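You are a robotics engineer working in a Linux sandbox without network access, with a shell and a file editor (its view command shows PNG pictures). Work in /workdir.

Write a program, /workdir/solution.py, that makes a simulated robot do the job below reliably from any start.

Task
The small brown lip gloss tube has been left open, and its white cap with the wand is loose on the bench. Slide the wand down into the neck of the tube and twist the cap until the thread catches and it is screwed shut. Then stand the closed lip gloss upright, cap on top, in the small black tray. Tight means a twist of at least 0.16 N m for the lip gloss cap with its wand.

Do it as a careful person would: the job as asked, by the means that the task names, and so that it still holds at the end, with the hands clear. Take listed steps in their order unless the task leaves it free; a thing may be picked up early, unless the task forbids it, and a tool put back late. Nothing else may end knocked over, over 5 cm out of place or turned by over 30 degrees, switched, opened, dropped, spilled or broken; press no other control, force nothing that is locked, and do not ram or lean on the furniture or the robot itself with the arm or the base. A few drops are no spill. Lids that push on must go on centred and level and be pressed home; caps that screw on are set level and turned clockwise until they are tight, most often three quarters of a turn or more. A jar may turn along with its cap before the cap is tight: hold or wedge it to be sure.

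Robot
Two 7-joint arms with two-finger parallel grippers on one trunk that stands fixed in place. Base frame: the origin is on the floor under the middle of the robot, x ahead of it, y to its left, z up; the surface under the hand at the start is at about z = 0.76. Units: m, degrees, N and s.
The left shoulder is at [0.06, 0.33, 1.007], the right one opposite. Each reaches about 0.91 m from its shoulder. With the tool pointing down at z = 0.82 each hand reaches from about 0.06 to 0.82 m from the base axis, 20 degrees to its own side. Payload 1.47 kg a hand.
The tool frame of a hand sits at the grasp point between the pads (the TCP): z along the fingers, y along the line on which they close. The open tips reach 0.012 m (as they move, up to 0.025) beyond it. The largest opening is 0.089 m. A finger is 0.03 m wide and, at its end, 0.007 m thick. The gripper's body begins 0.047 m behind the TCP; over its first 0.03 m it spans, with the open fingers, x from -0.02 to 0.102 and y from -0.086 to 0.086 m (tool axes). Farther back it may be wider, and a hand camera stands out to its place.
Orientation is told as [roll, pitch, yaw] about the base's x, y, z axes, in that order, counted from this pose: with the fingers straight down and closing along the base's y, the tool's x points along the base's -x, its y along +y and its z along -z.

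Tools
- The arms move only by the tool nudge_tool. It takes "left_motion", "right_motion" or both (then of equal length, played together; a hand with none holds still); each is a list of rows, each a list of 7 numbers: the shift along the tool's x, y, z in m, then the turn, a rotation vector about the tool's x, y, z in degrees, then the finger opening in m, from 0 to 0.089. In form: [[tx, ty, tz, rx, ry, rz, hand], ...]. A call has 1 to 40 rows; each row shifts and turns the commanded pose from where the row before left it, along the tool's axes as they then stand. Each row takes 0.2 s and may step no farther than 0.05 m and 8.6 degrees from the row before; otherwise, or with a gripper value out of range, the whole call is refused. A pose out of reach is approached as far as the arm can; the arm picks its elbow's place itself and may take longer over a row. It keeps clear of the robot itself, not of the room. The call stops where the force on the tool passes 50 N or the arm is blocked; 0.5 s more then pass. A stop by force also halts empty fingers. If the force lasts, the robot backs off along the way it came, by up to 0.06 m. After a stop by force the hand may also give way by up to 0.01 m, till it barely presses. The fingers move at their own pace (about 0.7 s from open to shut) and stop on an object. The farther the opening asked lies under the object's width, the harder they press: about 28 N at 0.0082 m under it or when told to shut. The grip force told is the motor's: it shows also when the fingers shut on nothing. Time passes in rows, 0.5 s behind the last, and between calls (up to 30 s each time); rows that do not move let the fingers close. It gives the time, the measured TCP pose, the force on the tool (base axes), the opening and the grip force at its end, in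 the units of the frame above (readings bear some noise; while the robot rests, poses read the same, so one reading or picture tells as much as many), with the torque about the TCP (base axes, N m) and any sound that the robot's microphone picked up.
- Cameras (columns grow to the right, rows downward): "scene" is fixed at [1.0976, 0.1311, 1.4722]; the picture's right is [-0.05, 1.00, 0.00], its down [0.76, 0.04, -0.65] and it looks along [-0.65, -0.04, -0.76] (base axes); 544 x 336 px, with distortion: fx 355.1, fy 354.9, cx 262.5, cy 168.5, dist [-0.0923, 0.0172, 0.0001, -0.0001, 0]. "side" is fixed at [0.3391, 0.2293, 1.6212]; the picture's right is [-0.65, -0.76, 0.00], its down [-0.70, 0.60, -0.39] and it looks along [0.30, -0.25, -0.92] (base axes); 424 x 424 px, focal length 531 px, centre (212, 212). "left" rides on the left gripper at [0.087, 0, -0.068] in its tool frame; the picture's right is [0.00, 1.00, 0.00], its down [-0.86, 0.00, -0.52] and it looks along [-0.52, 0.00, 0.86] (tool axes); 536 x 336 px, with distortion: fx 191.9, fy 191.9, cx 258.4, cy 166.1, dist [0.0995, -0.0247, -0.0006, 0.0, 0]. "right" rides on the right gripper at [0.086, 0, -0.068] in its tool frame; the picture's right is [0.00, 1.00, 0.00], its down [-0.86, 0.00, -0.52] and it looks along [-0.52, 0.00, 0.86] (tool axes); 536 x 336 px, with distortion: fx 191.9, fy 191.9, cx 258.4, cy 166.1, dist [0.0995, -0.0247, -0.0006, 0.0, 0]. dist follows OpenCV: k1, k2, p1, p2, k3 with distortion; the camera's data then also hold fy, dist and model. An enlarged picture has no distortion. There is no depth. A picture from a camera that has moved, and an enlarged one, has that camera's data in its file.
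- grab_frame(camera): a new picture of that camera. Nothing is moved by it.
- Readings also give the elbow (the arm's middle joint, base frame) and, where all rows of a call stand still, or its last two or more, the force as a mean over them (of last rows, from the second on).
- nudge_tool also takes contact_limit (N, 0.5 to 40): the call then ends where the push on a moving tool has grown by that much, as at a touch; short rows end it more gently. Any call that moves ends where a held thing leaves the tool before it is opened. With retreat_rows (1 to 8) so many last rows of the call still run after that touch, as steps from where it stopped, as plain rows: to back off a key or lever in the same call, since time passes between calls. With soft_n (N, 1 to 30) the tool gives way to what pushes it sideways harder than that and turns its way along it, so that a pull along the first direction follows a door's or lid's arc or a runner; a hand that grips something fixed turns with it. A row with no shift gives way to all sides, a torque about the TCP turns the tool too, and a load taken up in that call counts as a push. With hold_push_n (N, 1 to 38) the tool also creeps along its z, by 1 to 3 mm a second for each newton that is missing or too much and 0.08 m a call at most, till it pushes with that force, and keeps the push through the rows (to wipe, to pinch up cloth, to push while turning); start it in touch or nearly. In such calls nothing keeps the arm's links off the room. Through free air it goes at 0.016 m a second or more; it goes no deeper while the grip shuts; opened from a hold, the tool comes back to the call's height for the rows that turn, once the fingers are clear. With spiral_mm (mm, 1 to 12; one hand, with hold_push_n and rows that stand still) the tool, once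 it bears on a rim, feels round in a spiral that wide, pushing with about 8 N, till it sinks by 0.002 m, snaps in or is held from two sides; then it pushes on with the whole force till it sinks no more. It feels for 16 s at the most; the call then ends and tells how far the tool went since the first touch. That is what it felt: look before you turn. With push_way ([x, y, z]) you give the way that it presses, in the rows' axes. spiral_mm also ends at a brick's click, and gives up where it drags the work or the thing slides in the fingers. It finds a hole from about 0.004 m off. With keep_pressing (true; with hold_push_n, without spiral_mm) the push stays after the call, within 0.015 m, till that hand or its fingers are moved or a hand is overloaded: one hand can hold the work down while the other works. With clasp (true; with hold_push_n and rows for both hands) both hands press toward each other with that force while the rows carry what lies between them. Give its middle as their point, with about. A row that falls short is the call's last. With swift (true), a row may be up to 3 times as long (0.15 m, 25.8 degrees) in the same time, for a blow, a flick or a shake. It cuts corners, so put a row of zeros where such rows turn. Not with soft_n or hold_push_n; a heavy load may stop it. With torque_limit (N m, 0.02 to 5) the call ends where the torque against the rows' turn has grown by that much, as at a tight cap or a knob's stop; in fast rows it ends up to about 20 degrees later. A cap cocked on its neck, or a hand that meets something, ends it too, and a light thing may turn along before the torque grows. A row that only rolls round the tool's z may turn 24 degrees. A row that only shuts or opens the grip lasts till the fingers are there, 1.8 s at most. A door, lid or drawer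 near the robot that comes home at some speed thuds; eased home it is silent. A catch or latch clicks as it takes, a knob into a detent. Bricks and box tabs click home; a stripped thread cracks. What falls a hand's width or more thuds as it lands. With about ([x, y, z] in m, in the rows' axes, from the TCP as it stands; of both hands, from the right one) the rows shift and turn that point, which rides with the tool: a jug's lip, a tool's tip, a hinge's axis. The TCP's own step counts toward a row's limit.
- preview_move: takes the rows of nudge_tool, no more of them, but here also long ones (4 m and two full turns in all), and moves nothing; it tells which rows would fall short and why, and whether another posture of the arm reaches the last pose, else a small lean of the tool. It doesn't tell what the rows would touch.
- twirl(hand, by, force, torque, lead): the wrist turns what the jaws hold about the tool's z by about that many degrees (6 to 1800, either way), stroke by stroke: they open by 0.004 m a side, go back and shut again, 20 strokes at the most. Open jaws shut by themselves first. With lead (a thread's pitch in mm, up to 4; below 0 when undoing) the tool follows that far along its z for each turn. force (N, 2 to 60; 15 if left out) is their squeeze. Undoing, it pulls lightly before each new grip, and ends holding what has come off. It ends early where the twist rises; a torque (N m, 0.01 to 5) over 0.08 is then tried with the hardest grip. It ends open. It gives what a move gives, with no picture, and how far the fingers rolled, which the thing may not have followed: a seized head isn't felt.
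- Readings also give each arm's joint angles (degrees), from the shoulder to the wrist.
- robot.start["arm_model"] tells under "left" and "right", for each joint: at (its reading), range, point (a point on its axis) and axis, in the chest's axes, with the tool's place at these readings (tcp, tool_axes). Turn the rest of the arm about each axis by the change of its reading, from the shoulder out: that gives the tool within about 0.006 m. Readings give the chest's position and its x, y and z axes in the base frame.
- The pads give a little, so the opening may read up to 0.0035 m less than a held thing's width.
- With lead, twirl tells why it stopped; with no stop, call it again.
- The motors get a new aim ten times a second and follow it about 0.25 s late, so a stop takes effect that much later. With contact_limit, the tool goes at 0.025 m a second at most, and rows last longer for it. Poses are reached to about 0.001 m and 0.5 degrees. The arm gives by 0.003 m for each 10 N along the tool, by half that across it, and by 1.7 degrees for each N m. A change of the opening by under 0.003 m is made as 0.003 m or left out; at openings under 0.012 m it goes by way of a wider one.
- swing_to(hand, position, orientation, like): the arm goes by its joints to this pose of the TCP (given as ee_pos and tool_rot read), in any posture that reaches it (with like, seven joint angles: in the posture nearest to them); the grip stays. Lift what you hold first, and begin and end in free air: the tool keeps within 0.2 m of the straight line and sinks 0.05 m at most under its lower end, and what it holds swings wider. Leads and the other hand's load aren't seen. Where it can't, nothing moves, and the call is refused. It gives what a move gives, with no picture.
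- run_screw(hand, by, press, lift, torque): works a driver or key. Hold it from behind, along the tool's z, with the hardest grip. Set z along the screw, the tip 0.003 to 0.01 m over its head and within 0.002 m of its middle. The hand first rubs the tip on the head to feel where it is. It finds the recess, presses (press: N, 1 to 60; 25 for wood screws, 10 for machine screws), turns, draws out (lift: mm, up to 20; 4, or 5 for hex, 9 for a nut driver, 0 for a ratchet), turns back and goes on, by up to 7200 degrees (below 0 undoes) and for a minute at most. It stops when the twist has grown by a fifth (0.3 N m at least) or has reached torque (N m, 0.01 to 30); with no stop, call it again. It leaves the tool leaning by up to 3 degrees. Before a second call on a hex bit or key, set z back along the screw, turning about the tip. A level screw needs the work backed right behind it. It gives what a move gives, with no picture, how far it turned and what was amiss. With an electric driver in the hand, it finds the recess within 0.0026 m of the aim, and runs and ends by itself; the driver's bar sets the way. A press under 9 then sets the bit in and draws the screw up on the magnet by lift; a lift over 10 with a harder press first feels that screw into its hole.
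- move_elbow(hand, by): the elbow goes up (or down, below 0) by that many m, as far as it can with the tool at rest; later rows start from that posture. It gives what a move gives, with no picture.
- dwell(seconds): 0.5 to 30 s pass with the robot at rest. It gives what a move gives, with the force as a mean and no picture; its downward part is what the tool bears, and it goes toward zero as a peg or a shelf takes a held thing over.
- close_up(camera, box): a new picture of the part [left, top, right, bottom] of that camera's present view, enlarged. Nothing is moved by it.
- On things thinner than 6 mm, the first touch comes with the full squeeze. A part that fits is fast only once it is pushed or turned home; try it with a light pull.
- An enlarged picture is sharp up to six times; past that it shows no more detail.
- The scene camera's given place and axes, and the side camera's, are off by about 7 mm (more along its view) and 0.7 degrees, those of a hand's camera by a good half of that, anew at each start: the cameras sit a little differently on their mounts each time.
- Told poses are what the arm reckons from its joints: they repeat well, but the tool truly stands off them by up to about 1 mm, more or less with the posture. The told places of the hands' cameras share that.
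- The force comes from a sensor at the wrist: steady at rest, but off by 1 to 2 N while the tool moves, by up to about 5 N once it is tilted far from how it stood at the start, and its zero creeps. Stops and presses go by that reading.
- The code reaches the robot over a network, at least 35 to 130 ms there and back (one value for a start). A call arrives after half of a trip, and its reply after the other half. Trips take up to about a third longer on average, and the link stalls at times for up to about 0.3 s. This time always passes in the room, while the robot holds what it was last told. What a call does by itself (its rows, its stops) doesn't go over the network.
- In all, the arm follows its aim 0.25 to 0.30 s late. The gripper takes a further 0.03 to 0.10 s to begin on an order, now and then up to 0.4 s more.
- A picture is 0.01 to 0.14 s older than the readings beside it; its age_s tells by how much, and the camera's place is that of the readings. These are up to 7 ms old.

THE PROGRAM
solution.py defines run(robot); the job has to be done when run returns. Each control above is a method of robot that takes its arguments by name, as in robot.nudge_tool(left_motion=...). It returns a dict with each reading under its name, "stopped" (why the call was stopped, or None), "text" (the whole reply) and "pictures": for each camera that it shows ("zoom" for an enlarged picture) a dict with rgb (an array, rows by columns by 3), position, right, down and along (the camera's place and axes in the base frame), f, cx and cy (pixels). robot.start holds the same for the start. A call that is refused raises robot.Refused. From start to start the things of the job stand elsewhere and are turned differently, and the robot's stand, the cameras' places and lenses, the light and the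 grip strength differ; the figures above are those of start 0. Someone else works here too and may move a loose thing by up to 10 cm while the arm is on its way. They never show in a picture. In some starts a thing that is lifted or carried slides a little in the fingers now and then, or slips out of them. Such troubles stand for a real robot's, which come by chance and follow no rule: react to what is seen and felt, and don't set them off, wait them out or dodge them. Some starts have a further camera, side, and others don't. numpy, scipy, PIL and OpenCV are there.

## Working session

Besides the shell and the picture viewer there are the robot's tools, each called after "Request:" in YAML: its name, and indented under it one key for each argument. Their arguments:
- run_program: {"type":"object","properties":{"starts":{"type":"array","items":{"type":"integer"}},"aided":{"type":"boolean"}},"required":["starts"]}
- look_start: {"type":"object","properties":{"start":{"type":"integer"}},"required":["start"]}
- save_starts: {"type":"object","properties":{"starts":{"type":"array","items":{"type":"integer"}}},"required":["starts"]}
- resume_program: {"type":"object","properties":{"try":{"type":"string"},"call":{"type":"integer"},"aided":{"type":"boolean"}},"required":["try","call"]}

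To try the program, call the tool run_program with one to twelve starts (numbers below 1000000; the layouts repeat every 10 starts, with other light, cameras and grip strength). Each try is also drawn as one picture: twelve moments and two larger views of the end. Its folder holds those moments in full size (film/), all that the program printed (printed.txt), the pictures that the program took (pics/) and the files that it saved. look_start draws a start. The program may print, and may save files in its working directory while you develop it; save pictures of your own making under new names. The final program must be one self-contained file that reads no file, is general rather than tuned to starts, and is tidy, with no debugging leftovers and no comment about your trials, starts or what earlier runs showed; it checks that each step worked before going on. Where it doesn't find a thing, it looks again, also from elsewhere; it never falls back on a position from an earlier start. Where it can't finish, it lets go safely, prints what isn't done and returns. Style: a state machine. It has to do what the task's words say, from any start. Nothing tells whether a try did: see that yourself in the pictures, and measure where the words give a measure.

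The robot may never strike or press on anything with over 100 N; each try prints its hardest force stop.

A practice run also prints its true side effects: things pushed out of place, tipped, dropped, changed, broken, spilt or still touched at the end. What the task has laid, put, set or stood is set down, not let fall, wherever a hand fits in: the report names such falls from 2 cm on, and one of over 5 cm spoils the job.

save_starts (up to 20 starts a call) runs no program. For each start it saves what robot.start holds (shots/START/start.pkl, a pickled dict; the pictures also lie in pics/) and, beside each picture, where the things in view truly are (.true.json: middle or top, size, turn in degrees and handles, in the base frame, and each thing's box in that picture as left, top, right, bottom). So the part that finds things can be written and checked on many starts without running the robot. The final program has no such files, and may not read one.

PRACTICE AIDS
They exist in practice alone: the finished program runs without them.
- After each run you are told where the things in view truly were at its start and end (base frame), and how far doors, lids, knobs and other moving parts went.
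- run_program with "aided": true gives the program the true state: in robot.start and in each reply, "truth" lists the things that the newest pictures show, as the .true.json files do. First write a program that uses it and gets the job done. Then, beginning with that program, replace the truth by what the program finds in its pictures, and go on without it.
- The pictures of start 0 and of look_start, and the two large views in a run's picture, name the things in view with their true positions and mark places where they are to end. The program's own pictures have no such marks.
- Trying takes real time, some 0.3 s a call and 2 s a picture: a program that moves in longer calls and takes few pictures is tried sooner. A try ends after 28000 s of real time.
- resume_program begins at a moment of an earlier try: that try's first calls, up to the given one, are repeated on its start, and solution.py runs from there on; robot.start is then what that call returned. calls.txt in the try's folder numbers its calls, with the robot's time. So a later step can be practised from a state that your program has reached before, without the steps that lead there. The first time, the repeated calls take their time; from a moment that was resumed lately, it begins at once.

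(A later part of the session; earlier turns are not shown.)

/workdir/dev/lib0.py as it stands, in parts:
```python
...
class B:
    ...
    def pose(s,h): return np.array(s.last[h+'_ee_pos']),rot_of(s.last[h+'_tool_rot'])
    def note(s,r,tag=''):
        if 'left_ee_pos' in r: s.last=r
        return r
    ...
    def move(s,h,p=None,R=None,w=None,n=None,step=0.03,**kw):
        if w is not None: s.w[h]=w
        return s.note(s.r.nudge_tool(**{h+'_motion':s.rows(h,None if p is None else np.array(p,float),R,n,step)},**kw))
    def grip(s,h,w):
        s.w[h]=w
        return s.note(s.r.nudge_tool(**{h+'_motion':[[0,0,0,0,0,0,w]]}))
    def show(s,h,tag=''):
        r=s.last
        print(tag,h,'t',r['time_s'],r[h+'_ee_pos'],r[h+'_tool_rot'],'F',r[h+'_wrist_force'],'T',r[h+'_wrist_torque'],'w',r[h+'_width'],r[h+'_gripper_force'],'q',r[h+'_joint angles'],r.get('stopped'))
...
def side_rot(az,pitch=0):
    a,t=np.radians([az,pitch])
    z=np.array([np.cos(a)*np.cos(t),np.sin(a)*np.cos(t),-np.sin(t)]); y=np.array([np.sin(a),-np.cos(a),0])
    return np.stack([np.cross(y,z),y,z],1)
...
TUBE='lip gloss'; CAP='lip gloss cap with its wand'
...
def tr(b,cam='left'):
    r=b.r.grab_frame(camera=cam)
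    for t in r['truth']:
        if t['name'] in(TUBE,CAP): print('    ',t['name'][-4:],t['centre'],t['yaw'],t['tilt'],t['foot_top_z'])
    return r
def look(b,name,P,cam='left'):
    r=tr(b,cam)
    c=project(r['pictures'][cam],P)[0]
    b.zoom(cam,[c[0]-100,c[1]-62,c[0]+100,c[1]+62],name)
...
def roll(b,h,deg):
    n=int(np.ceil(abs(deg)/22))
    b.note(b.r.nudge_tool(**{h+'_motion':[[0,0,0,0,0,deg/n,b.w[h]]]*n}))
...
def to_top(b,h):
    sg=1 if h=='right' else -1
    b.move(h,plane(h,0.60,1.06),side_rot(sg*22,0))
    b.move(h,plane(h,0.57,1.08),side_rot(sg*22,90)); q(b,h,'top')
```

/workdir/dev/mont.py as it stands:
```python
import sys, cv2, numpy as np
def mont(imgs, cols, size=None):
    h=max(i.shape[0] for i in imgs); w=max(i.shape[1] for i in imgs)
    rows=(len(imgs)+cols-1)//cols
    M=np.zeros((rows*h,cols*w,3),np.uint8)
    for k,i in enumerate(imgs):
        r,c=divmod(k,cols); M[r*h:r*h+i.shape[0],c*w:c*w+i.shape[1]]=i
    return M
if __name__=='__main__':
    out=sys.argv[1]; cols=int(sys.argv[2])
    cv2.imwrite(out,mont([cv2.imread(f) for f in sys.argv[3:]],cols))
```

```bash
cd /workdir/runs/011_start0; head -15 printed.txt | cut -c1-150; tail -1 calls.txt; python3 ../../dev/mont.py ../../dev/m.png 3 al.png ar.png ins.png rel.png topl.png topr.png
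```

```text
 right t 38.4 [0.5377, -0.0154, 1.0908] [160.0, 90.0, 29.8] F [-0.2, 0.8, 0.2] T [-0.03, 0.01, -0.1] w 0.0136 28.4 q [29.2, 13.8, -11.5, 137.2, -35.0,
[0, 0, 0] [0.1 0.  0. ] [-0.1  -0.08 -0.06] [ 0.1  0.  -0. ]
[0, 0, 0] [0.1 0.  0. ] [-0.1 -0.  -0. ] [-0.  0. -0.]
[0, 0.0003, 0] [0.1  0.08 0.06] [-0.1  -0.08 -0.06] [-0.1 -0.   0. ]
[0, 0.0003, 0] [-0.    0.08  0.06] [0.1 0.  0. ] [ 0.1 -0.   0. ]
[0, 0.0003, 0] [-0.1  -0.08 -0.06] [0.1  0.08 0.06] [ 0.1 -0.  -0. ]
[0, -0.0003, 0] [-0.1  -0.08 -0.06] [-0.    0.08  0.06] [ 0. -0.  0.]
[0, -0.0006, 0] [ 0.   -0.08 -0.06] [0. 0. 0.] [-0.1 -0.   0. ]
[0, 0, 0.0005] [0. 0. 0.] [0.1 0.  0. ] [-0.1 -0.  -0. ]
[0, 0, 0.0005] [ 0.2  -0.95  0.51] [ 0.    0.14 -0.01] [ 0.  0. -0.]
[0, 0, 0] [ 0.    0.06 -0.08] [-0.   -0.06  0.08] [ 0.1  0.  -0. ]
[0, 0.02, 0] [-0.9  19.33  1.14] [ 0.2  -0.02 -0.28] [ 0.4 -0.  -0. ]
[0, -0.02, 0] [  0.   -19.77   0.42] [-0.1   0.22  0.05] [-0. -0.  0.]
[0, 0, 0] [0. 0. 0.] [0. 0. 0.] [-0.  0.  0.]
     loss [0.552, -0.001, 0.988] 39.0 0 [0.958, 1.019]
73 83.5 s dwell
```

View /workdir/dev/m.png

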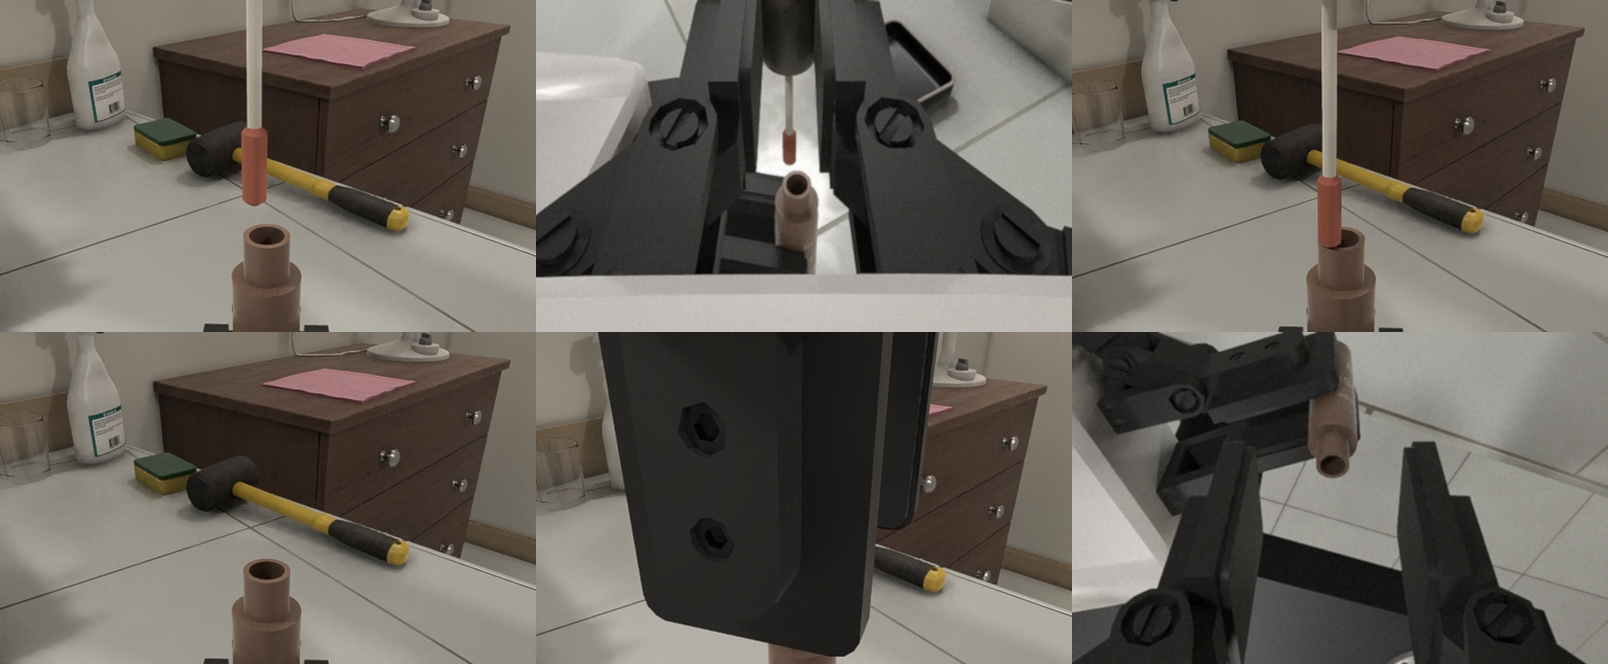

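```bash
cd /workdir; cat > dev/e8.py <<'E'
def run(robot):
    b=B(robot); b.note(robot.dwell(seconds=0.5)); b.w={'left':0,'right':0}; h='right'
    p0,R=b.pose(h); c=np.zeros(3)
    def go(rows,**kw):
        nonlocal c
        b.note(robot.nudge_tool(right_motion=[[x/1000 for x in r]+[0,0,0,0] for r in rows],**kw)); c=c+np.sum(rows,0)
        p1,R1=b.pose(h); m=R.T@(p1-p0)*1000
        print(np.round(np.sum(rows,0),1),len(rows),'cmd',np.round(c,1),'err',np.round(m-c,1),np.round(np.degrees(Rot.from_matrix(R.T@R1).as_rotvec()),1),b.last['time_s'])
    go([[20,0,0]])
    for i in range(3):
        go([[10,0,0]]); go([[-10,0,0]])
    for d in([0,1,0],[0,1,0],[0,1,0],[0,-1,0],[0,-1,0],[0,-1,0],[0,0,1],[0,0,1],[0,0,-1],[0,0,-1],[0,2,0],[0,-2,0],[0,0,2],[0,0,-2]): go([d])
    for d in([0,0,0],[0,.5,0],[0,.5,0],[0,0,.5],[0,0,.5],[0,-1,-1]):
        go([[6,d[1],d[2]],[-3,0,0],[-3,0,0]])
    for i in range(6): go([[-1.5,0,0]]*2,contact_limit=3)
    go([[18,0,0]])
    for i in range(6): go([[-1.5,0,0]]*2)
E
cat dev/lib0.py dev/e8.py > solution.py
```

```text
(no output)
```

Request:
resume_program:
  try: "010_start0"
  call: 26

```text
start 0: the program ran to its end; ended at 77 s after 41 calls; force stops 0; side effects: lip gloss is still touched; lip gloss/cap is still touched; picture: runs/012_start0/film.png
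truly, at the start (base frame, m): lip gloss middle [0.59, 0.12, 0.767], turned -90.0 degrees; black make-up tray top [0.779, 0.133, 0.763], turned -101.0 degrees; lip gloss cap with its wand middle [0.609, 0.0, 0.767], turned -90.0 degrees
truly, at the end (base frame, m): lip gloss middle [0.552, -0.001, 0.988], turned 39.0 degrees; black make-up tray top [0.779, 0.133, 0.763], turned -101.0 degrees; lip gloss cap with its wand middle [0.55, 0.002, 1.066], turned 143.0 degrees; make-up tray middle [0.779, 0.133, 0.772], turned -101.0 degrees; eye pencil middle [0.919, -0.018, 0.835], turned -89.0 degrees; slim lipstick cap middle [0.936, 0.057, 0.828], turned 170.0 degrees; lip crayon middle [0.944, -0.017, 0.827], turned -91.0 degrees; lipstick cap middle [0.937, 0.081, 0.816], turned 172.0 degrees; slim lipstick middle [0.936, 0.057, 0.8], turned 170.0 degrees; lipstick cap middle [0.938, 0.106, 0.806], turned 174.0 degrees; blusher brush middle [0.964, -0.021, 0.833], turned -89.0 degrees
0.9  0.7] [ 0.1  0.  -0. ] 44.1
[-10   0   0] 1 cmd [20.  0.  0.] err [-0.7 -0.6  0.8] [ 0.1 -0.  -0. ] 44.9
[0 1 0] 1 cmd [20.  1.  0.] err [-0.8 -0.   0.6] [0. 0. 0.] 45.7
[0 1 0] 1 cmd [20.  2.  0.] err [-0.7 -1.1  0.6] [ 0.1 -0.  -0. ] 46.5
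[0 1 0] 1 cmd [20.  3.  0.] err [-0.8 -0.5  0.6] [ 0.1  0.  -0. ] 47.3
[ 0 -1  0] 1 cmd [20.  2.  0.] err [-0.8 -1.4  0.9] [ 0. -0. -0.] 48.1
[ 0 -1  0] 1 cmd [20.  1.  0.] err [-0.8 -0.2  0.9] [-0. -0. -0.] 48.9
[ 0 -1  0] 1 cmd [20.  0.  0.] err [-0.7 -0.9  0.8] [-0.  0. -0.] 49.8
[0 0 1] 1 cmd [20.  0.  1.] err [-0.9 -1.6  0.7] [-0.  0. -0.] 50.6
[0 0 1] 1 cmd [20.  0.  2.] err [-0.9 -0.7  0.4] [-0. -0. -0.] 51.4
[ 0  0 -1] 1 cmd [20.  0.  1.] err [-0.9 -0.7  1.4] [ 0.1  0.  -0. ] 52.2
[ 0  0 -1] 1 cmd [20.  0.  0.] err [-0.7 -0.8  0.9] [ 0.1  0.  -0. ] 53.0
[0 2 0] 1 cmd [20.  2.  0.] err [-0.9 -1.   0.7] [-0. -0. -0.] 53.8
[ 0 -2  0] 1 cmd [20.  0.  0.] err [-0.9 -0.6  1. ] [ 0.1  0.  -0. ] 54.6
[0 0 2] 1 cmd [20.  0.  2.] err [-0.8 -0.7  0.7] [ 0.1  0.  -0. ] 55.5
[ 0  0 -2] 1 cmd [20.  0.  0.] err [-0.9 -0.6  0.9] [ 0.1 -0.  -0. ] 56.3
[0 0 0] 3 cmd [20.  0.  0.] err [-0.4 -0.6  0.9] [-0. -0. -0.] 57.5
[0.  0.5 0. ] 3 cmd [20.   0.5  0. ] err [-0.9 -1.1  1. ] [-0. -0. -0.] 58.7
[0.  0.5 0. ] 3 cmd [20.  1.  0.] err [-0.6 -1.2  1.2] [-0.  0. -0.] 59.9
[0.  0.  0.5] 3 cmd [20.   1.   0.5] err [-0.6 -0.8  0.5] [ 0.  0. -0.] 61.1
[0.  0.  0.5] 3 cmd [20.  1.  1.] err [-0.6 -0.7  0.3] [-0. -0. -0.] 62.3
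[ 0 -1 -1] 3 cmd [20.  0.  0.] err [-0.8 -1.   1.1] [-0.  0.  0.] 63.5
[-3.  0.  0.] 2 cmd [17.  0.  0.] err [-0.5 -1.   1.1] [-0. -0. -0.] 64.6
[-3.  0.  0.] 2 cmd [14.  0.  0.] err [-0.5 -1.   1. ] [-0.  0. -0.] 65.6
[-3.  0.  0.] 2 cmd [11.  0.  0.] err [-0.7 -0.6  0.9] [-0. -0. -0.] 66.6
[-3.  0.  0.] 2 cmd [8. 0. 0.] err [-1.1 -0.9  0.9] [-0.  0. -0.] 67.6
[-3.  0.  0.] 2 cmd [5. 0. 0.] err [-0.5 -0.8  0.9] [ 0.1 -0.  -0. ] 68.6
[-3.  0.  0.] 2 cmd [2. 0. 0.] err [-1.  -0.8  0.8] [ 0.1 -0.  -0. ] 69.6
[18  0  0] 1 cmd [20.  0.  0.] err [-0.9 -0.9  0.9] [-0.  0. -0.] 70.5
[-3.  0.  0.] 2 cmd [17.  0.  0.] err [-0.8 -0.8  1.1] [ 0.1 -0.  -0. ] 71.5
[-3.  0.  0.] 2 cmd [14.  0.  0.] err [-0.8 -0.7  1.1] [-0. -0. -0.] 72.5
[-3.  0.  0.] 2 cmd [11.  0.  0.] err [-1.  -0.5  1.3] [ 0.1 -0.  -0. ] 73.5
[-3.  0.  0.] 2 cmd [8. 0. 0.] err [-1.  -1.4  0.5] [ 0. -0. -0.] 74.5
[-3.  0.  0.] 2 cmd [5. 0. 0.] err [-1.  -1.4  0.4] [ 0.1 -0.  -0. ] 75.5
[-3.  0.  0.] 2 cmd [2. 0. 0.] err [-0.9 -1.6  0.7] [ 0.2  0.  -0. ] 76.7
```

```bash
cd /workdir/runs/012_start0; head -22 printed.txt | cut -c1-150
```

```text
[20  0  0] 1 cmd [20.  0.  0.] err [-0.7 -0.   0.4] [-0.1 -0.  -0. ] 39.2
[10  0  0] 1 cmd [30.  0.  0.] err [-0.2 -0.7  1. ] [-0.  0. -0.] 40.8
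[-10   0   0] 1 cmd [20.  0.  0.] err [-1.2 -0.6  0.8] [-0.  0. -0.] 41.6
[10  0  0] 1 cmd [30.  0.  0.] err [-0.8 -0.7  0.7] [-0.  0. -0.] 42.4
[-10   0   0] 1 cmd [20.  0.  0.] err [-0.7 -0.8  0.9] [ 0.1 -0.  -0. ] 43.2
[10  0  0] 1 cmd [30.  0.  0.] err [-0.7 -0.9  0.7] [ 0.1  0.  -0. ] 44.1
[-10   0   0] 1 cmd [20.  0.  0.] err [-0.7 -0.6  0.8] [ 0.1 -0.  -0. ] 44.9
[0 1 0] 1 cmd [20.  1.  0.] err [-0.8 -0.   0.6] [0. 0. 0.] 45.7
[0 1 0] 1 cmd [20.  2.  0.] err [-0.7 -1.1  0.6] [ 0.1 -0.  -0. ] 46.5
[0 1 0] 1 cmd [20.  3.  0.] err [-0.8 -0.5  0.6] [ 0.1  0.  -0. ] 47.3
[ 0 -1  0] 1 cmd [20.  2.  0.] err [-0.8 -1.4  0.9] [ 0. -0. -0.] 48.1
[ 0 -1  0] 1 cmd [20.  1.  0.] err [-0.8 -0.2  0.9] [-0. -0. -0.] 48.9
[ 0 -1  0] 1 cmd [20.  0.  0.] err [-0.7 -0.9  0.8] [-0.  0. -0.] 49.8
[0 0 1] 1 cmd [20.  0.  1.] err [-0.9 -1.6  0.7] [-0.  0. -0.] 50.6
[0 0 1] 1 cmd [20.  0.  2.] err [-0.9 -0.7  0.4] [-0. -0. -0.] 51.4
[ 0  0 -1] 1 cmd [20.  0.  1.] err [-0.9 -0.7  1.4] [ 0.1  0.  -0. ] 52.2
[ 0  0 -1] 1 cmd [20.  0.  0.] err [-0.7 -0.8  0.9] [ 0.1  0.  -0. ] 53.0
[0 2 0] 1 cmd [20.  2.  0.] err [-0.9 -1.   0.7] [-0. -0. -0.] 53.8
[ 0 -2  0] 1 cmd [20.  0.  0.] err [-0.9 -0.6  1. ] [ 0.1  0.  -0. ] 54.6
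[0 0 2] 1 cmd [20.  0.  2.] err [-0.8 -0.7  0.7] [ 0.1  0.  -0. ] 55.5
[ 0  0 -2] 1 cmd [20.  0.  0.] err [-0.9 -0.6  0.9] [ 0.1 -0.  -0. ] 56.3
[0 0 0] 3 cmd [20.  0.  0.] err [-0.4 -0.6  0.9] [-0. -0. -0.] 57.5
```

```bash
cd /workdir; cat > dev/e7.py <<'E'
def rel(b,h,d,n=1,**kw):
    R=b.pose(h)[1]
    return b.note(b.r.nudge_tool(**{h+'_motion':[[*map(float,R.T@np.array(d)/n),0,0,0,b.w[h]]]*n},**kw))
def run(robot):
    b=B(robot); b.note(robot.dwell(seconds=0.5)); b.w={'left':0,'right':0}; h='right'
    A=np.array([0.5515,-0.0005,0.98])
    rel(b,h,[0.001,-0.0025,-0.003])
    look(b,'al',A+[0,0,0.045]); look(b,'ar',A+[0,0,0.045],'right')
    rel(b,h,[0,0,-0.07],n=25,contact_limit=2); b.show(h,'ins'); b.show('left'); look(b,'ins',A+[0,0,0.045])
    if b.pose(h)[0][2]>1.05: return
    b.grip(h,0.035); b.show(h,'open'); look(b,'rel',A+[0,0,0.045])
    p,R=b.pose(h)
    b.move(h,p-0.07*R[:,2]+[0,0,0.03],R)
    Rt=side_rot(22,90)
    to_top(b,h)
    b.move(h,A+[0,0,0.11],Rt)
    b.move(h,A+[0,0,0.07],Rt); b.show(h,'top')
    look(b,'topl',A+[0,0,0.05]); look(b,'topr',A+[0,0,0.05],'right')
    b.note(robot.dwell(seconds=0.5))
E
cat dev/lib0.py dev/e7.py > solution.py
```

```text
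(no output)
```

Request:
resume_program:
  try: "010_start0"
  call: 26
  aided: true

```text
start 0: the program ran to its end; ended at 57 s after 22 calls; force stops 0; side effects: lip gloss is still touched; picture: runs/013_start0/film.png
truly, at the start (base frame, m): lip gloss middle [0.59, 0.12, 0.767], turned -90.0 degrees; black make-up tray top [0.779, 0.133, 0.763], turned -101.0 degrees; lip gloss cap with its wand middle [0.609, 0.0, 0.767], turned -90.0 degrees
truly, at the end (base frame, m): lip gloss middle [0.552, -0.001, 0.988], turned 39.0 degrees; black make-up tray top [0.779, 0.133, 0.763], turned -101.0 degrees; lip gloss cap with its wand middle [0.552, -0.002, 1.009], turned 142.0 degrees; make-up tray middle [0.779, 0.133, 0.772], turned -101.0 degrees; eye pencil middle [0.919, -0.018, 0.835], turned -89.0 degrees; slim lipstick cap middle [0.936, 0.057, 0.828], turned 170.0 degrees; lip crayon middle [0.944, -0.017, 0.827], turned -91.0 degrees; lipstick cap middle [0.937, 0.081, 0.816], turned 172.0 degrees; slim lipstick middle [0.936, 0.057, 0.8], turned 170.0 degrees; lipstick cap middle [0.938, 0.106, 0.806], turned 174.0 degrees; blusher brush middle [0.964, -0.021, 0.833], turned -89.0 degrees
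     loss [0.552, -0.001, 0.988] 39.0 0 [0.958, 1.019]
     wand [0.552, -0.002, 1.061] 142.0 0 [1.024, 1.098]
     loss [0.552, -0.001, 0.988] 39.0 0 [0.958, 1.019]
     wand [0.552, -0.002, 1.061] 142.0 0 [1.024, 1.098]
ins right t 44.4 [0.5384, -0.018, 1.0353] [173.4, 89.9, 43.3] F [-0.6, 0.8, 2.0] T [-0.03, 0.03, -0.12] w 0.0136 27.8 q [30.6, 23.5, -12.6, 137.1, -31.9, -75.7, 14.7] stopped in row 21 (right hand): the force on the tool changed by as much as was asked; the commanded pose now lies on the row's line, as far along as the tool got
 left t 44.4 [0.5385, 0.0143, 0.9787] [176.5, 90.0, -52.9] F [-1.0, 0.8, -3.5] T [-0.18, -0.16, 0.02] w 0.0136 28.0 q [21.0, 33.1, -0.1, 135.7, -29.1, -80.3, 5.5] stopped in row 21 (right hand): the force on the tool changed by as much as was asked; the commanded pose now lies on the row's line, as far along as the tool got
     loss [0.552, -0.001, 0.988] 39.0 0 [0.957, 1.018]
     wand [0.552, -0.002, 1.009] 143.0 0 [0.972, 1.046]
open right t 45.5 [0.5385, -0.0179, 1.0351] [177.3, 90.0, 47.2] F [-0.5, 0.9, 0.6] T [-0.07, 0.04, -0.14] w 0.0344 0.0 q [30.6, 23.5, -12.6, 137.1, -31.9, -75.6, 14.7] None
     loss [0.552, -0.001, 0.988] 39.0 0 [0.957, 1.018]
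     wand [0.552, -0.002, 1.009] 143.0 4 [0.971, 1.046]
top right 52.6 [0.5699, -0.124, 1.0804] [6, 16, 19, 80, -5, 86, 4] [ 0.18 -0.3   1.28] None
top right t 55.3 [0.5516, -0.0009, 1.0507] [0.0, 0.1, -157.7] F [0.1, 0.8, 0.1] T [-0.11, 0.0, 0.0] w 0.0344 0.1 q [18.0, 25.2, 22.2, 71.6, -9.3, 84.8, 16.8] None
     loss [0.552, -0.001, 0.988] 39.0 0 [0.957, 1.018]
     wand [0.552, -0.002, 1.009] 142.0 4 [0.971, 1.046]
     loss [0.552, -0.001, 0.988] 39.0 0 [0.957, 1.018]
     wand [0.552, -0.002, 1.009] 142.0 4 [0.971, 1.046]
```

```bash
cd /workdir/runs/013_start0; tail -1 calls.txt; python3 ../../dev/mont.py ../../dev/m.png 3 al.png ar.png ins.png rel.png topl.png topr.png
```

```text
48 56.6 s dwell
```

View /workdir/dev/m.png

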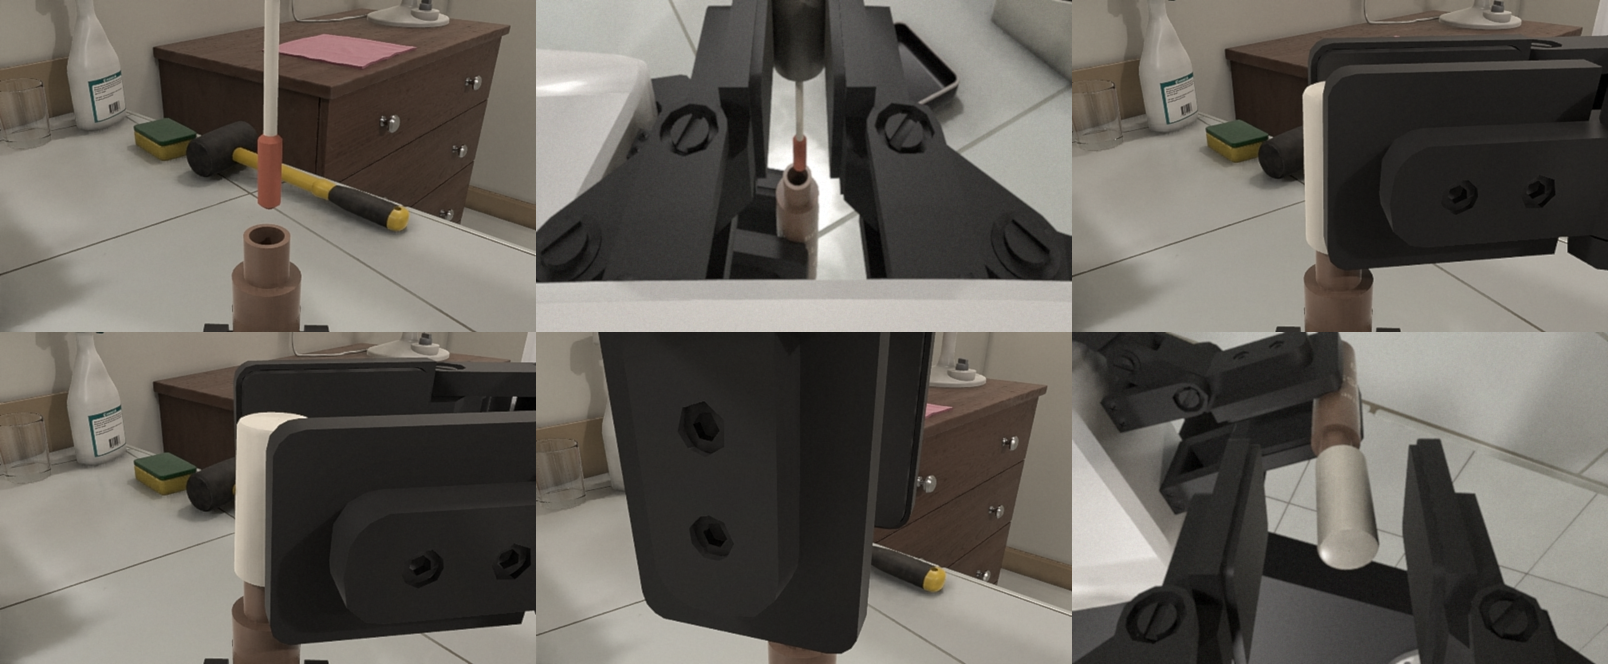

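```bash
cd /workdir; cat > dev/e9.py <<'E'
def extra(r):
    std=('time_s','left_','right_','chest')
    print('  >>',' | '.join(l for l in r['text'].split('\n') if not l.startswith(std)))
def run(robot):
    b=B(robot); b.note(robot.dwell(seconds=0.5)); b.w={'left':0,'right':0.034}; h='right'
    A=np.array([0.5515,-0.0005,0.98])
    b.show('left')
    b.grip(h,0.02); b.show(h); tr(b)
    b.grip(h,0.0); b.show(h); b.show('left'); tr(b)
    for i in range(5):
        r=b.note(robot.twirl(hand=h,by=270,force=15,torque=0.2,lead=2)); extra(r); b.show(h); b.show('left'); look(b,'t%d'%i,A+[0,0,0.05])
E
cat dev/lib0.py dev/e9.py > solution.py
```

```text
(no output)
```

Request:
resume_program:
  try: "013_start0"
  call: 48
  aided: true

```text
start 0: the program ran to its end; ended at 184 s after 20 calls; force stops 0; side effects: lip gloss is still touched; picture: runs/014_start0/film.png
truly, at the start (base frame, m): lip gloss middle [0.59, 0.12, 0.767], turned -90.0 degrees; black make-up tray top [0.779, 0.133, 0.763], turned -101.0 degrees; lip gloss cap with its wand middle [0.609, 0.0, 0.767], turned -90.0 degrees
truly, at the end (base frame, m): lip gloss middle [0.551, 0.0, 0.988], turned 19.0 degrees; black make-up tray top [0.779, 0.133, 0.763], turned -101.0 degrees; lip gloss cap with its wand middle [0.551, 0.0, 1.0], turned -12.0 degrees; make-up tray middle [0.779, 0.133, 0.772], turned -101.0 degrees; eye pencil middle [0.919, -0.018, 0.835], turned -89.0 degrees; slim lipstick cap middle [0.936, 0.057, 0.828], turned 170.0 degrees; lip crayon middle [0.944, -0.017, 0.827], turned -91.0 degrees; lipstick cap middle [0.937, 0.081, 0.816], turned 172.0 degrees; slim lipstick middle [0.936, 0.057, 0.8], turned 170.0 degrees; lipstick cap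 middle [0.938, 0.106, 0.806], turned 174.0 degrees; blusher brush middle [0.964, -0.021, 0.833], turned -89.0 degrees
es: 4 | stopped: the twist at the wrist rose to the torque asked for
 right t 109.7 [0.5512, -0.0001, 1.0463] [0.0, 0.0, -146.2] F [-0.2, 0.8, 0.0] T [-0.12, -0.04, 0.01] w 0.0217 0.1 q [21.3, 24.7, 17.6, 72.3, -7.3, 84.0, 4.2] the twist at the wrist rose to the torque asked for
 left t 109.7 [0.5385, 0.0143, 0.9787] [-173.2, 90.0, -42.7] F [-0.9, 0.9, -1.8] T [-0.19, -0.17, -0.02] w 0.0133 27.5 q [20.9, 33.2, -0.1, 135.7, -29.1, -80.4, 5.4] the twist at the wrist rose to the torque asked for
     loss [0.551, 0.0, 0.988] 22.0 0 [0.957, 1.018]
     wand [0.551, 0.0, 1.0] -7.0 0 [0.963, 1.037]
  >> fingers rolled: 47.0 | strokes: 2 | stopped: the twist at the wrist rose to the torque asked for
 right t 125.3 [0.5507, -0.0004, 1.0459] [-0.1, -0.1, -148.5] F [-0.5, 0.5, 0.2] T [-0.07, -0.09, 0.01] w 0.0217 0.1 q [21.8, 24.6, 16.8, 72.5, -6.8, 84.0, 6.3] the twist at the wrist rose to the torque asked for
 left t 125.3 [0.5385, 0.0143, 0.9787] [-174.2, 90.0, -43.7] F [-0.3, 0.5, -1.4] T [-0.14, -0.14, -0.06] w 0.0133 27.6 q [20.9, 33.2, -0.1, 135.7, -29.1, -80.4, 5.4] the twist at the wrist rose to the torque asked for
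     loss [0.551, 0.0, 0.988] 22.0 0 [0.957, 1.018]
     wand [0.551, 0.0, 1.0] -8.0 0 [0.963, 1.037]
  >> fingers rolled: 222.0 | strokes: 6 | stopped: the twist at the wrist rose to the torque asked for
 right t 169.1 [0.5506, -0.0004, 1.0448] [-0.3, -0.2, 136.2] F [0.3, 0.4, 0.0] T [-0.06, 0.05, 0.0] w 0.0208 0.0 q [29.8, 23.6, 5.5, 73.3, -1.9, 83.0, 78.8] the twist at the wrist rose to the torque asked for
 left t 169.1 [0.5385, 0.0143, 0.9787] [-174.6, 90.0, -44.0] F [-0.5, 1.1, -1.6] T [-0.17, -0.16, -0.09] w 0.0133 27.9 q [20.9, 33.2, -0.1, 135.7, -29.1, -80.4, 5.4] the twist at the wrist rose to the torque asked for
     loss [0.551, 0.0, 0.988] 19.0 0 [0.957, 1.018]
     wand [0.551, 0.0, 1.0] -12.0 0 [0.963, 1.037]
  >> fingers rolled: 41.0 | strokes: 2 | stopped: the twist at the wrist rose to the torque asked for
 right t 184.2 [0.5495, 0.0004, 1.0447] [-0.4, 0.1, 146.0] F [0.0, 0.8, -0.3] T [-0.12, -0.01, 0.0] w 0.0217 0.1 q [29.1, 23.3, 6.6, 73.7, -2.6, 82.7, 69.5] the twist at the wrist rose to the torque asked for
 left t 184.2 [0.5385, 0.0143, 0.9787] [-173.6, 90.0, -43.1] F [-0.1, 0.7, -1.8] T [-0.19, -0.18, -0.09] w 0.0133 28.0 q [20.9, 33.2, -0.1, 135.7, -29.1, -80.4, 5.4] the twist at the wrist rose to the torque asked for
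     loss [0.551, 0.0, 0.988] 19.0 0 [0.957, 1.018]
     wand [0.551, 0.0, 1.0] -12.0 0 [0.963, 1.037]
```

```bash
cd /workdir/runs/014_start0; sed 's/ q \[.*\]//' printed.txt | cut -c1-330
```

```text
 left t 57.6 [0.5385, 0.0142, 0.9787] [-173.1, 90.0, -42.6] F [-0.7, 0.8, -2.1] T [-0.21, -0.2, -0.03] w 0.0136 27.6 None
 right t 58.7 [0.5514, -0.0007, 1.0501] [-0.1, 0.1, -157.6] F [0.2, 0.6, 0.1] T [-0.08, 0.03, 0.0] w 0.0195 0.1 None
     loss [0.552, -0.001, 0.988] 39.0 0 [0.957, 1.018]
     wand [0.552, -0.002, 1.009] 142.0 4 [0.971, 1.046]
 right t 59.8 [0.5514, -0.0007, 1.0501] [-0.1, 0.1, -157.6] F [0.3, 0.6, -0.2] T [-0.1, 0.03, 0.0] w 0.0136 28.2 None
 left t 59.8 [0.5385, 0.0143, 0.9787] [-173.3, 90.0, -42.7] F [-0.6, 0.7, -2.0] T [-0.21, -0.2, -0.03] w 0.0136 27.6 None
     loss [0.552, -0.001, 0.988] 39.0 0 [0.957, 1.018]
     wand [0.551, -0.001, 1.008] 140.0 1 [0.971, 1.045]
  >> fingers rolled: 270.0 | strokes: 3
 right t 77.7 [0.5513, -0.0005, 1.049] [0.0, 0.2, 112.1] F [-0.2, 0.3, 0.4] T [-0.04, -0.04, 0.0] w 0.0211 0.1 None
 left t 77.7 [0.5385, 0.0143, 0.9787] [-173.0, 90.0, -42.5] F [-0.6, 1.1, -1.8] T [-0.19, -0.18, -0.07] w 0.0136 27.9 None
     loss [0.552, -0.001, 0.988] 39.0 0 [0.957, 1.018]
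     wand [0.552, -0.001, 1.002] -131.0 0 [0.965, 1.039]
  >> fingers rolled: 232.0 | strokes: 4 | stopped: the twist at the wrist rose to the torque asked for
 right t 109.7 [0.5512, -0.0001, 1.0463] [0.0, 0.0, -146.2] F [-0.2, 0.8, 0.0] T [-0.12, -0.04, 0.01] w 0.0217 0.1 the twist at the wrist rose to the torque asked for
 left t 109.7 [0.5385, 0.0143, 0.9787] [-173.2, 90.0, -42.7] F [-0.9, 0.9, -1.8] T [-0.19, -0.17, -0.02] w 0.0133 27.5 the twist at the wrist rose to the torque asked for
     loss [0.551, 0.0, 0.988] 22.0 0 [0.957, 1.018]
     wand [0.551, 0.0, 1.0] -7.0 0 [0.963, 1.037]
  >> fingers rolled: 47.0 | strokes: 2 | stopped: the twist at the wrist rose to the torque asked for
 right t 125.3 [0.5507, -0.0004, 1.0459] [-0.1, -0.1, -148.5] F [-0.5, 0.5, 0.2] T [-0.07, -0.09, 0.01] w 0.0217 0.1 the twist at the wrist rose to the torque asked for
 left t 125.3 [0.5385, 0.0143, 0.9787] [-174.2, 90.0, -43.7] F [-0.3, 0.5, -1.4] T [-0.14, -0.14, -0.06] w 0.0133 27.6 the twist at the wrist rose to the torque asked for
     loss [0.551, 0.0, 0.988] 22.0 0 [0.957, 1.018]
     wand [0.551, 0.0, 1.0] -8.0 0 [0.963, 1.037]
  >> fingers rolled: 222.0 | strokes: 6 | stopped: the twist at the wrist rose to the torque asked for
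 right t 169.1 [0.5506, -0.0004, 1.0448] [-0.3, -0.2, 136.2] F [0.3, 0.4, 0.0] T [-0.06, 0.05, 0.0] w 0.0208 0.0 the twist at the wrist rose to the torque asked for
 left t 169.1 [0.5385, 0.0143, 0.9787] [-174.6, 90.0, -44.0] F [-0.5, 1.1, -1.6] T [-0.17, -0.16, -0.09] w 0.0133 27.9 the twist at the wrist rose to the torque asked for
     loss [0.551, 0.0, 0.988] 19.0 0 [0.957, 1.018]
     wand [0.551, 0.0, 1.0] -12.0 0 [0.963, 1.037]
  >> fingers rolled: 41.0 | strokes: 2 | stopped: the twist at the wrist rose to the torque asked for
 right t 184.2 [0.5495, 0.0004, 1.0447] [-0.4, 0.1, 146.0] F [0.0, 0.8, -0.3] T [-0.12, -0.01, 0.0] w 0.0217 0.1 the twist at the wrist rose to the torque asked for
 left t 184.2 [0.5385, 0.0143, 0.9787] [-173.6, 90.0, -43.1] F [-0.1, 0.7, -1.8] T [-0.19, -0.18, -0.09] w 0.0133 28.0 the twist at the wrist rose to the torque asked for
     loss [0.551, 0.0, 0.988] 19.0 0 [0.957, 1.018]
     wand [0.551, 0.0, 1.0] -12.0 0 [0.963, 1.037]
```

```bash
cd /workdir; cat runs/014_start0/calls.txt | sed -n '49,62p'; cat > dev/e10.py <<'E'
def run(robot):
    b=B(robot); r=b.note(robot.dwell(seconds=3)); b.w={'left':0,'right':0.021}; h='right'
    print([l for l in r['text'].split('\n') if 'force' in l or 'torque' in l])
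    for i in range(4):
        r=b.note(robot.dwell(seconds=2)); print(r['right_wrist_torque'],r['left_wrist_torque'])
    def st(tag):
        r=b.note(robot.dwell(seconds=2)); t={x['name']:x for x in robot.grab_frame(camera='left')['truth']}
        print(tag,'yaw',r['right_tool_rot'][2],'Tz',r['right_wrist_torque'][2],r['left_wrist_torque'][2],'F',r['right_wrist_force'],'tube',t[TUBE]['yaw'],'cap',t[CAP]['yaw'],t[CAP]['centre'][2],r['right_width'],r['left_width'])
    roll(b,h,-180)
    b.grip(h,0); st('shut')
    for d in [60,40,20,10,10,10,10,10,10,10,5,5,5,5,5,5,10,10,20]:
        n=max(1,int(d/10))
        b.note(robot.nudge_tool(right_motion=[[0,0,0.002*d/360/n,0,0,d/n,0]]*n)); st(d)
    b.grip(h,0.022); st('open')
E
cat dev/lib0.py dev/e10.py > solution.py
```

```text
49 57.6 s dwell
50 58.7 s nudge_tool
51 58.7 s grab_frame
52 59.8 s nudge_tool
53 59.8 s grab_frame
54 77.7 s twirl
55 77.7 s grab_frame
56 77.8 s close_up
57 109.7 s twirl
58 109.8 s grab_frame
59 109.8 s close_up
60 125.3 s twirl
61 125.3 s grab_frame
62 125.5 s close_up
```

Request:
resume_program:
  try: "014_start0"
  call: 56
  aided: true

```text
start 0: the program ran to its end; ended at 170 s after 69 calls; force stops 0; side effects: lip gloss is still touched; picture: runs/015_start0/film.png
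truly, at the start (base frame, m): lip gloss middle [0.59, 0.12, 0.767], turned -90.0 degrees; black make-up tray top [0.779, 0.133, 0.763], turned -101.0 degrees; lip gloss cap with its wand middle [0.609, 0.0, 0.767], turned -90.0 degrees
truly, at the end (base frame, m): lip gloss middle [0.551, 0.0, 0.988], turned 22.0 degrees; black make-up tray top [0.779, 0.133, 0.763], turned -101.0 degrees; lip gloss cap with its wand middle [0.551, 0.0, 1.0], turned -7.0 degrees; make-up tray middle [0.779, 0.133, 0.772], turned -101.0 degrees; eye pencil middle [0.919, -0.018, 0.835], turned -89.0 degrees; slim lipstick cap middle [0.936, 0.057, 0.828], turned 170.0 degrees; lip crayon middle [0.944, -0.017, 0.827], turned -91.0 degrees; lipstick cap middle [0.937, 0.081, 0.816], turned 172.0 degrees; slim lipstick middle [0.936, 0.057, 0.8], turned 170.0 degrees; lipstick cap middle [0.938, 0.106, 0.806], turned 174.0 degrees; blusher brush middle [0.964, -0.021, 0.833], turned -89.0 degrees
['left_wrist_force: [-0.6, 1.0, -1.8]', 'left_mean force: [-0.65, 1.02, -1.88]', 'left_wrist_torque: [-0.19, -0.17, -0.07]', 'left_gripper_force: 27.5', 'right_wrist_force: [-0.1, 0.3, 0.2]', 'right_mean force: [-0.14, 0.3, 0.13]', 'right_wrist_torque: [-0.06, -0.02, 0.0]', 'right_gripper_force: 0.1']
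[-0.09, -0.03, -0.01] [-0.18, -0.17, -0.04]
[-0.04, -0.01, 0.0] [-0.17, -0.16, -0.06]
[-0.05, -0.03, -0.01] [-0.17, -0.16, -0.02]
[-0.07, -0.06, -0.01] [-0.17, -0.16, -0.07]
shut yaw -67.9 Tz 0.01 -0.05 F [-0.3, 0.5, 0.1] tube 39.0 cap -131.0 1.002 0.0136 0.0136
60 yaw -127.9 Tz 0.0 -0.03 F [0.0, 0.6, 0.3] tube 39.0 cap 169.0 1.002 0.0136 0.0136
40 yaw -167.7 Tz -0.01 -0.03 F [-0.1, 0.4, 0.6] tube 39.0 cap 129.0 1.001 0.0136 0.0136
20 yaw 172.3 Tz 0.01 0.03 F [-0.4, -0.7, 0.9] tube 39.0 cap 109.0 1.001 0.0136 0.0136
10 yaw 162.2 Tz 0.01 -0.02 F [0.1, 0.2, 0.3] tube 39.0 cap 99.0 1.001 0.0136 0.0136
10 yaw 152.1 Tz -0.01 0.04 F [-0.1, -0.7, 0.6] tube 39.0 cap 89.0 1.001 0.0136 0.0136
10 yaw 142.3 Tz 0.01 0.03 F [-0.2, 0.0, 0.2] tube 39.0 cap 79.0 1.001 0.0136 0.0136
10 yaw 132.0 Tz 0.02 -0.01 F [0.2, -0.2, 0.3] tube 39.0 cap 69.0 1.001 0.0136 0.0136
10 yaw 122.3 Tz 0.01 -0.03 F [0.0, 0.1, 0.3] tube 39.0 cap 59.0 1.001 0.0136 0.0136
10 yaw 112.3 Tz 0.0 -0.03 F [-0.4, 0.3, 0.2] tube 39.0 cap 49.0 1.001 0.0136 0.0136
10 yaw 102.0 Tz 0.0 -0.03 F [-0.5, -0.1, 1.2] tube 39.0 cap 39.0 1.0 0.0136 0.0136
5 yaw 97.3 Tz 0.0 -0.05 F [-0.5, 0.1, 0.7] tube 39.0 cap 34.0 1.001 0.0136 0.0136
5 yaw 92.1 Tz 0.01 -0.03 F [-0.2, -0.9, 0.3] tube 39.0 cap 29.0 1.001 0.0136 0.0136
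5 yaw 87.1 Tz 0.04 -0.14 F [-0.3, -0.1, 0.1] tube 39.0 cap 24.0 1.001 0.0136 0.0136
5 yaw 82.4 Tz 0.08 -0.16 F [-0.6, 0.0, 0.0] tube 39.0 cap 19.0 1.0 0.0136 0.0136
5 yaw 77.5 Tz 0.12 -0.14 F [-0.3, -0.1, 0.3] tube 38.0 cap 15.0 1.0 0.0136 0.0136
5 yaw 72.3 Tz 0.11 -0.14 F [-0.1, 0.7, -0.3] tube 33.0 cap 10.0 1.0 0.0136 0.0133
10 yaw 62.2 Tz 0.09 -0.16 F [0.2, 1.1, 0.1] tube 29.0 cap 5.0 1.0 0.0136 0.0133
10 yaw 52.4 Tz 0.1 -0.16 F [-0.3, 0.5, 0.0] tube 29.0 cap 5.0 1.0 0.0133 0.0133
20 yaw 32.4 Tz 0.11 -0.2 F [0.1, 0.8, 1.5] tube 22.0 cap -7.0 1.0 0.0133 0.0133
open yaw 31.9 Tz -0.01 0.0 F [0.4, 0.6, -0.4] tube 22.0 cap -7.0 1.0 0.0223 0.0133
```

```bash
cd /workdir/runs/015_start0; head -12 printed.txt | cut -c1-330
```

```text
['left_wrist_force: [-0.6, 1.0, -1.8]', 'left_mean force: [-0.65, 1.02, -1.88]', 'left_wrist_torque: [-0.19, -0.17, -0.07]', 'left_gripper_force: 27.5', 'right_wrist_force: [-0.1, 0.3, 0.2]', 'right_mean force: [-0.14, 0.3, 0.13]', 'right_wrist_torque: [-0.06, -0.02, 0.0]', 'right_gripper_force: 0.1']
[-0.09, -0.03, -0.01] [-0.18, -0.17, -0.04]
[-0.04, -0.01, 0.0] [-0.17, -0.16, -0.06]
[-0.05, -0.03, -0.01] [-0.17, -0.16, -0.02]
[-0.07, -0.06, -0.01] [-0.17, -0.16, -0.07]
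shut yaw -67.9 Tz 0.01 -0.05 F [-0.3, 0.5, 0.1] tube 39.0 cap -131.0 1.002 0.0136 0.0136
60 yaw -127.9 Tz 0.0 -0.03 F [0.0, 0.6, 0.3] tube 39.0 cap 169.0 1.002 0.0136 0.0136
40 yaw -167.7 Tz -0.01 -0.03 F [-0.1, 0.4, 0.6] tube 39.0 cap 129.0 1.001 0.0136 0.0136
20 yaw 172.3 Tz 0.01 0.03 F [-0.4, -0.7, 0.9] tube 39.0 cap 109.0 1.001 0.0136 0.0136
10 yaw 162.2 Tz 0.01 -0.02 F [0.1, 0.2, 0.3] tube 39.0 cap 99.0 1.001 0.0136 0.0136
10 yaw 152.1 Tz -0.01 0.04 F [-0.1, -0.7, 0.6] tube 39.0 cap 89.0 1.001 0.0136 0.0136
10 yaw 142.3 Tz 0.01 0.03 F [-0.2, 0.0, 0.2] tube 39.0 cap 79.0 1.001 0.0136 0.0136
```

```bash
cd /workdir; cat >> dev/lib0.py <<'E'
def extra(r):
    std=('time_s','left_','right_','chest')
    return ' | '.join(l for l in r['text'].split('\n') if not l.startswith(std))
E
cat > dev/e10.py <<'E'
def run(robot):
    b=B(robot); r=b.note(robot.dwell(seconds=0.5)); b.w={'left':0,'right':0.021}; h='right'
    def st(tag):
        r=b.last; t={x['name']:x for x in robot.grab_frame(camera='left')['truth']}
        print(tag,'yaw',r['right_tool_rot'][2],'Tz',r['right_wrist_torque'][2],r['left_wrist_torque'][2],'tube',t[TUBE]['yaw'],'cap',t[CAP]['yaw'],'rel',(t[CAP]['yaw']-t[TUBE]['yaw']+180)%360-180,r['right_width'],r['left_width'],r['right_gripper_force'],extra(r)[-90:])
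    roll(b,h,-180)
    b.grip(h,0); st('shut')
    b.note(robot.nudge_tool(right_motion=[[0,0,0.002*10/360,0,0,10,0]]*19)); st('run')
    for lim in(0.05,0.08,0.1,0.12,0.14,0.16,0.18,0.2,0.22,0.25,0.3):
        b.grip(h,0.021); roll(b,h,-20); b.grip(h,0)
        b.note(robot.nudge_tool(right_motion=[[0,0,0,0,0,1.5,0]]*25,torque_limit=lim)); st(lim)
    b.grip(h,0.021); st('open')
    for tq in(0.25,0.3):
        r=b.note(robot.twirl(hand=h,by=180,force=60,torque=tq,lead=0.1)); st(tq)
E
cat dev/lib0.py dev/e10.py > solution.py
```

```text
(no output)
```

Request:
resume_program:
  try: "014_start0"
  call: 56
  aided: true

```text
start 0: the program ran to its end; ended at 211 s after 67 calls; force stops 0; side effects: lip gloss is still touched; picture: runs/016_start0/film.png
truly, at the start (base frame, m): lip gloss middle [0.59, 0.12, 0.767], turned -90.0 degrees; black make-up tray top [0.779, 0.133, 0.763], turned -101.0 degrees; lip gloss cap with its wand middle [0.609, 0.0, 0.767], turned -90.0 degrees
truly, at the end (base frame, m): lip gloss middle [0.55, 0.0, 0.987], turned 19.0 degrees; black make-up tray top [0.779, 0.133, 0.763], turned -101.0 degrees; lip gloss cap with its wand middle [0.551, 0.0, 1.0], turned -12.0 degrees; make-up tray middle [0.779, 0.133, 0.772], turned -101.0 degrees; eye pencil middle [0.919, -0.018, 0.835], turned -89.0 degrees; slim lipstick cap middle [0.936, 0.057, 0.828], turned 170.0 degrees; lip crayon middle [0.944, -0.017, 0.827], turned -91.0 degrees; lipstick cap middle [0.937, 0.081, 0.816], turned 172.0 degrees; slim lipstick middle [0.936, 0.057, 0.8], turned 170.0 degrees; lipstick cap middle [0.938, 0.106, 0.806], turned 174.0 degrees; blusher brush middle [0.964, -0.021, 0.833], turned -89.0 degrees
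shut yaw -67.8 Tz -0.01 -0.14 tube 39.0 cap -131.0 rel -170.0 0.0136 0.0136 27.8 right joints allow a turn about the tool's z of: [260.0, -110.0]
run yaw 102.2 Tz -0.01 -0.03 tube 39.0 cap 39.0 rel 0.0 0.0136 0.0136 27.8 right joints allow a turn about the tool's z of: [70.0, -300.0]
0.05 yaw 105.9 Tz -0.01 -0.05 tube 39.0 cap 23.0 rel -16.0 0.0136 0.0136 28.0 ght hand): the torque grew by the amount asked; the commanded pose is now the measured one
0.08 yaw 124.2 Tz -0.09 0.0 tube 40.0 cap 21.0 rel -19.0 0.0133 0.0136 28.3 ght hand): the torque grew by the amount asked; the commanded pose is now the measured one
0.1 yaw 143.1 Tz -0.08 0.0 tube 40.0 cap 19.0 rel -21.0 0.0136 0.0136 27.8 ght hand): the torque grew by the amount asked; the commanded pose is now the measured one
0.12 yaw 152.6 Tz 0.06 -0.12 tube 39.0 cap 18.0 rel -21.0 0.0133 0.0136 27.8 ght hand): the torque grew by the amount asked; the commanded pose is now the measured one
0.14 yaw 170.2 Tz 0.0 -0.04 tube 39.0 cap 15.0 rel -24.0 0.0136 0.0136 28.2 ght hand): the torque grew by the amount asked; the commanded pose is now the measured one
0.16 yaw -178.4 Tz 0.08 -0.11 tube 39.0 cap 15.0 rel -24.0 0.0133 0.0136 28.0 ght hand): the torque grew by the amount asked; the commanded pose is now the measured one
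0.18 yaw -173.5 Tz 0.12 -0.14 tube 26.0 cap 1.0 rel -25.0 0.0136 0.0133 28.8 ght hand): the torque grew by the amount asked; the commanded pose is now the measured one
0.2 yaw 169.2 Tz 0.11 -0.17 tube 25.0 cap -1.0 rel -26.0 0.0133 0.0133 27.9 right joints allow a turn about the tool's z of: [130.0, -230.0]
0.22 yaw 151.9 Tz 0.2 -0.25 tube 22.0 cap -7.0 rel -29.0 0.0133 0.0133 28.2 right joints allow a turn about the tool's z of: [110.0, -250.0]
0.25 yaw 134.1 Tz 0.09 -0.14 tube 22.0 cap -7.0 rel -29.0 0.0136 0.0133 27.7 right joints allow a turn about the tool's z of: [100.0, -270.0]
0.3 yaw 116.8 Tz 0.18 -0.21 tube 22.0 cap -8.0 rel -30.0 0.0136 0.0133 27.6 right joints allow a turn about the tool's z of: [80.0, -290.0]
open yaw 116.3 Tz 0.0 -0.1 tube 22.0 cap -7.0 rel -29.0 0.0211 0.0133 0.0 right joints allow a turn about the tool's z of: [80.0, -290.0]
0.25 yaw 116.8 Tz 0.0 -0.06 tube 19.0 cap -12.0 rel -31.0 0.0211 0.0133 0.0 fingers rolled: 180.0 | strokes: 2
0.3 yaw 117.0 Tz -0.01 -0.04 tube 19.0 cap -12.0 rel -31.0 0.0211 0.0133 0.0 fingers rolled: 180.0 | strokes: 2
```

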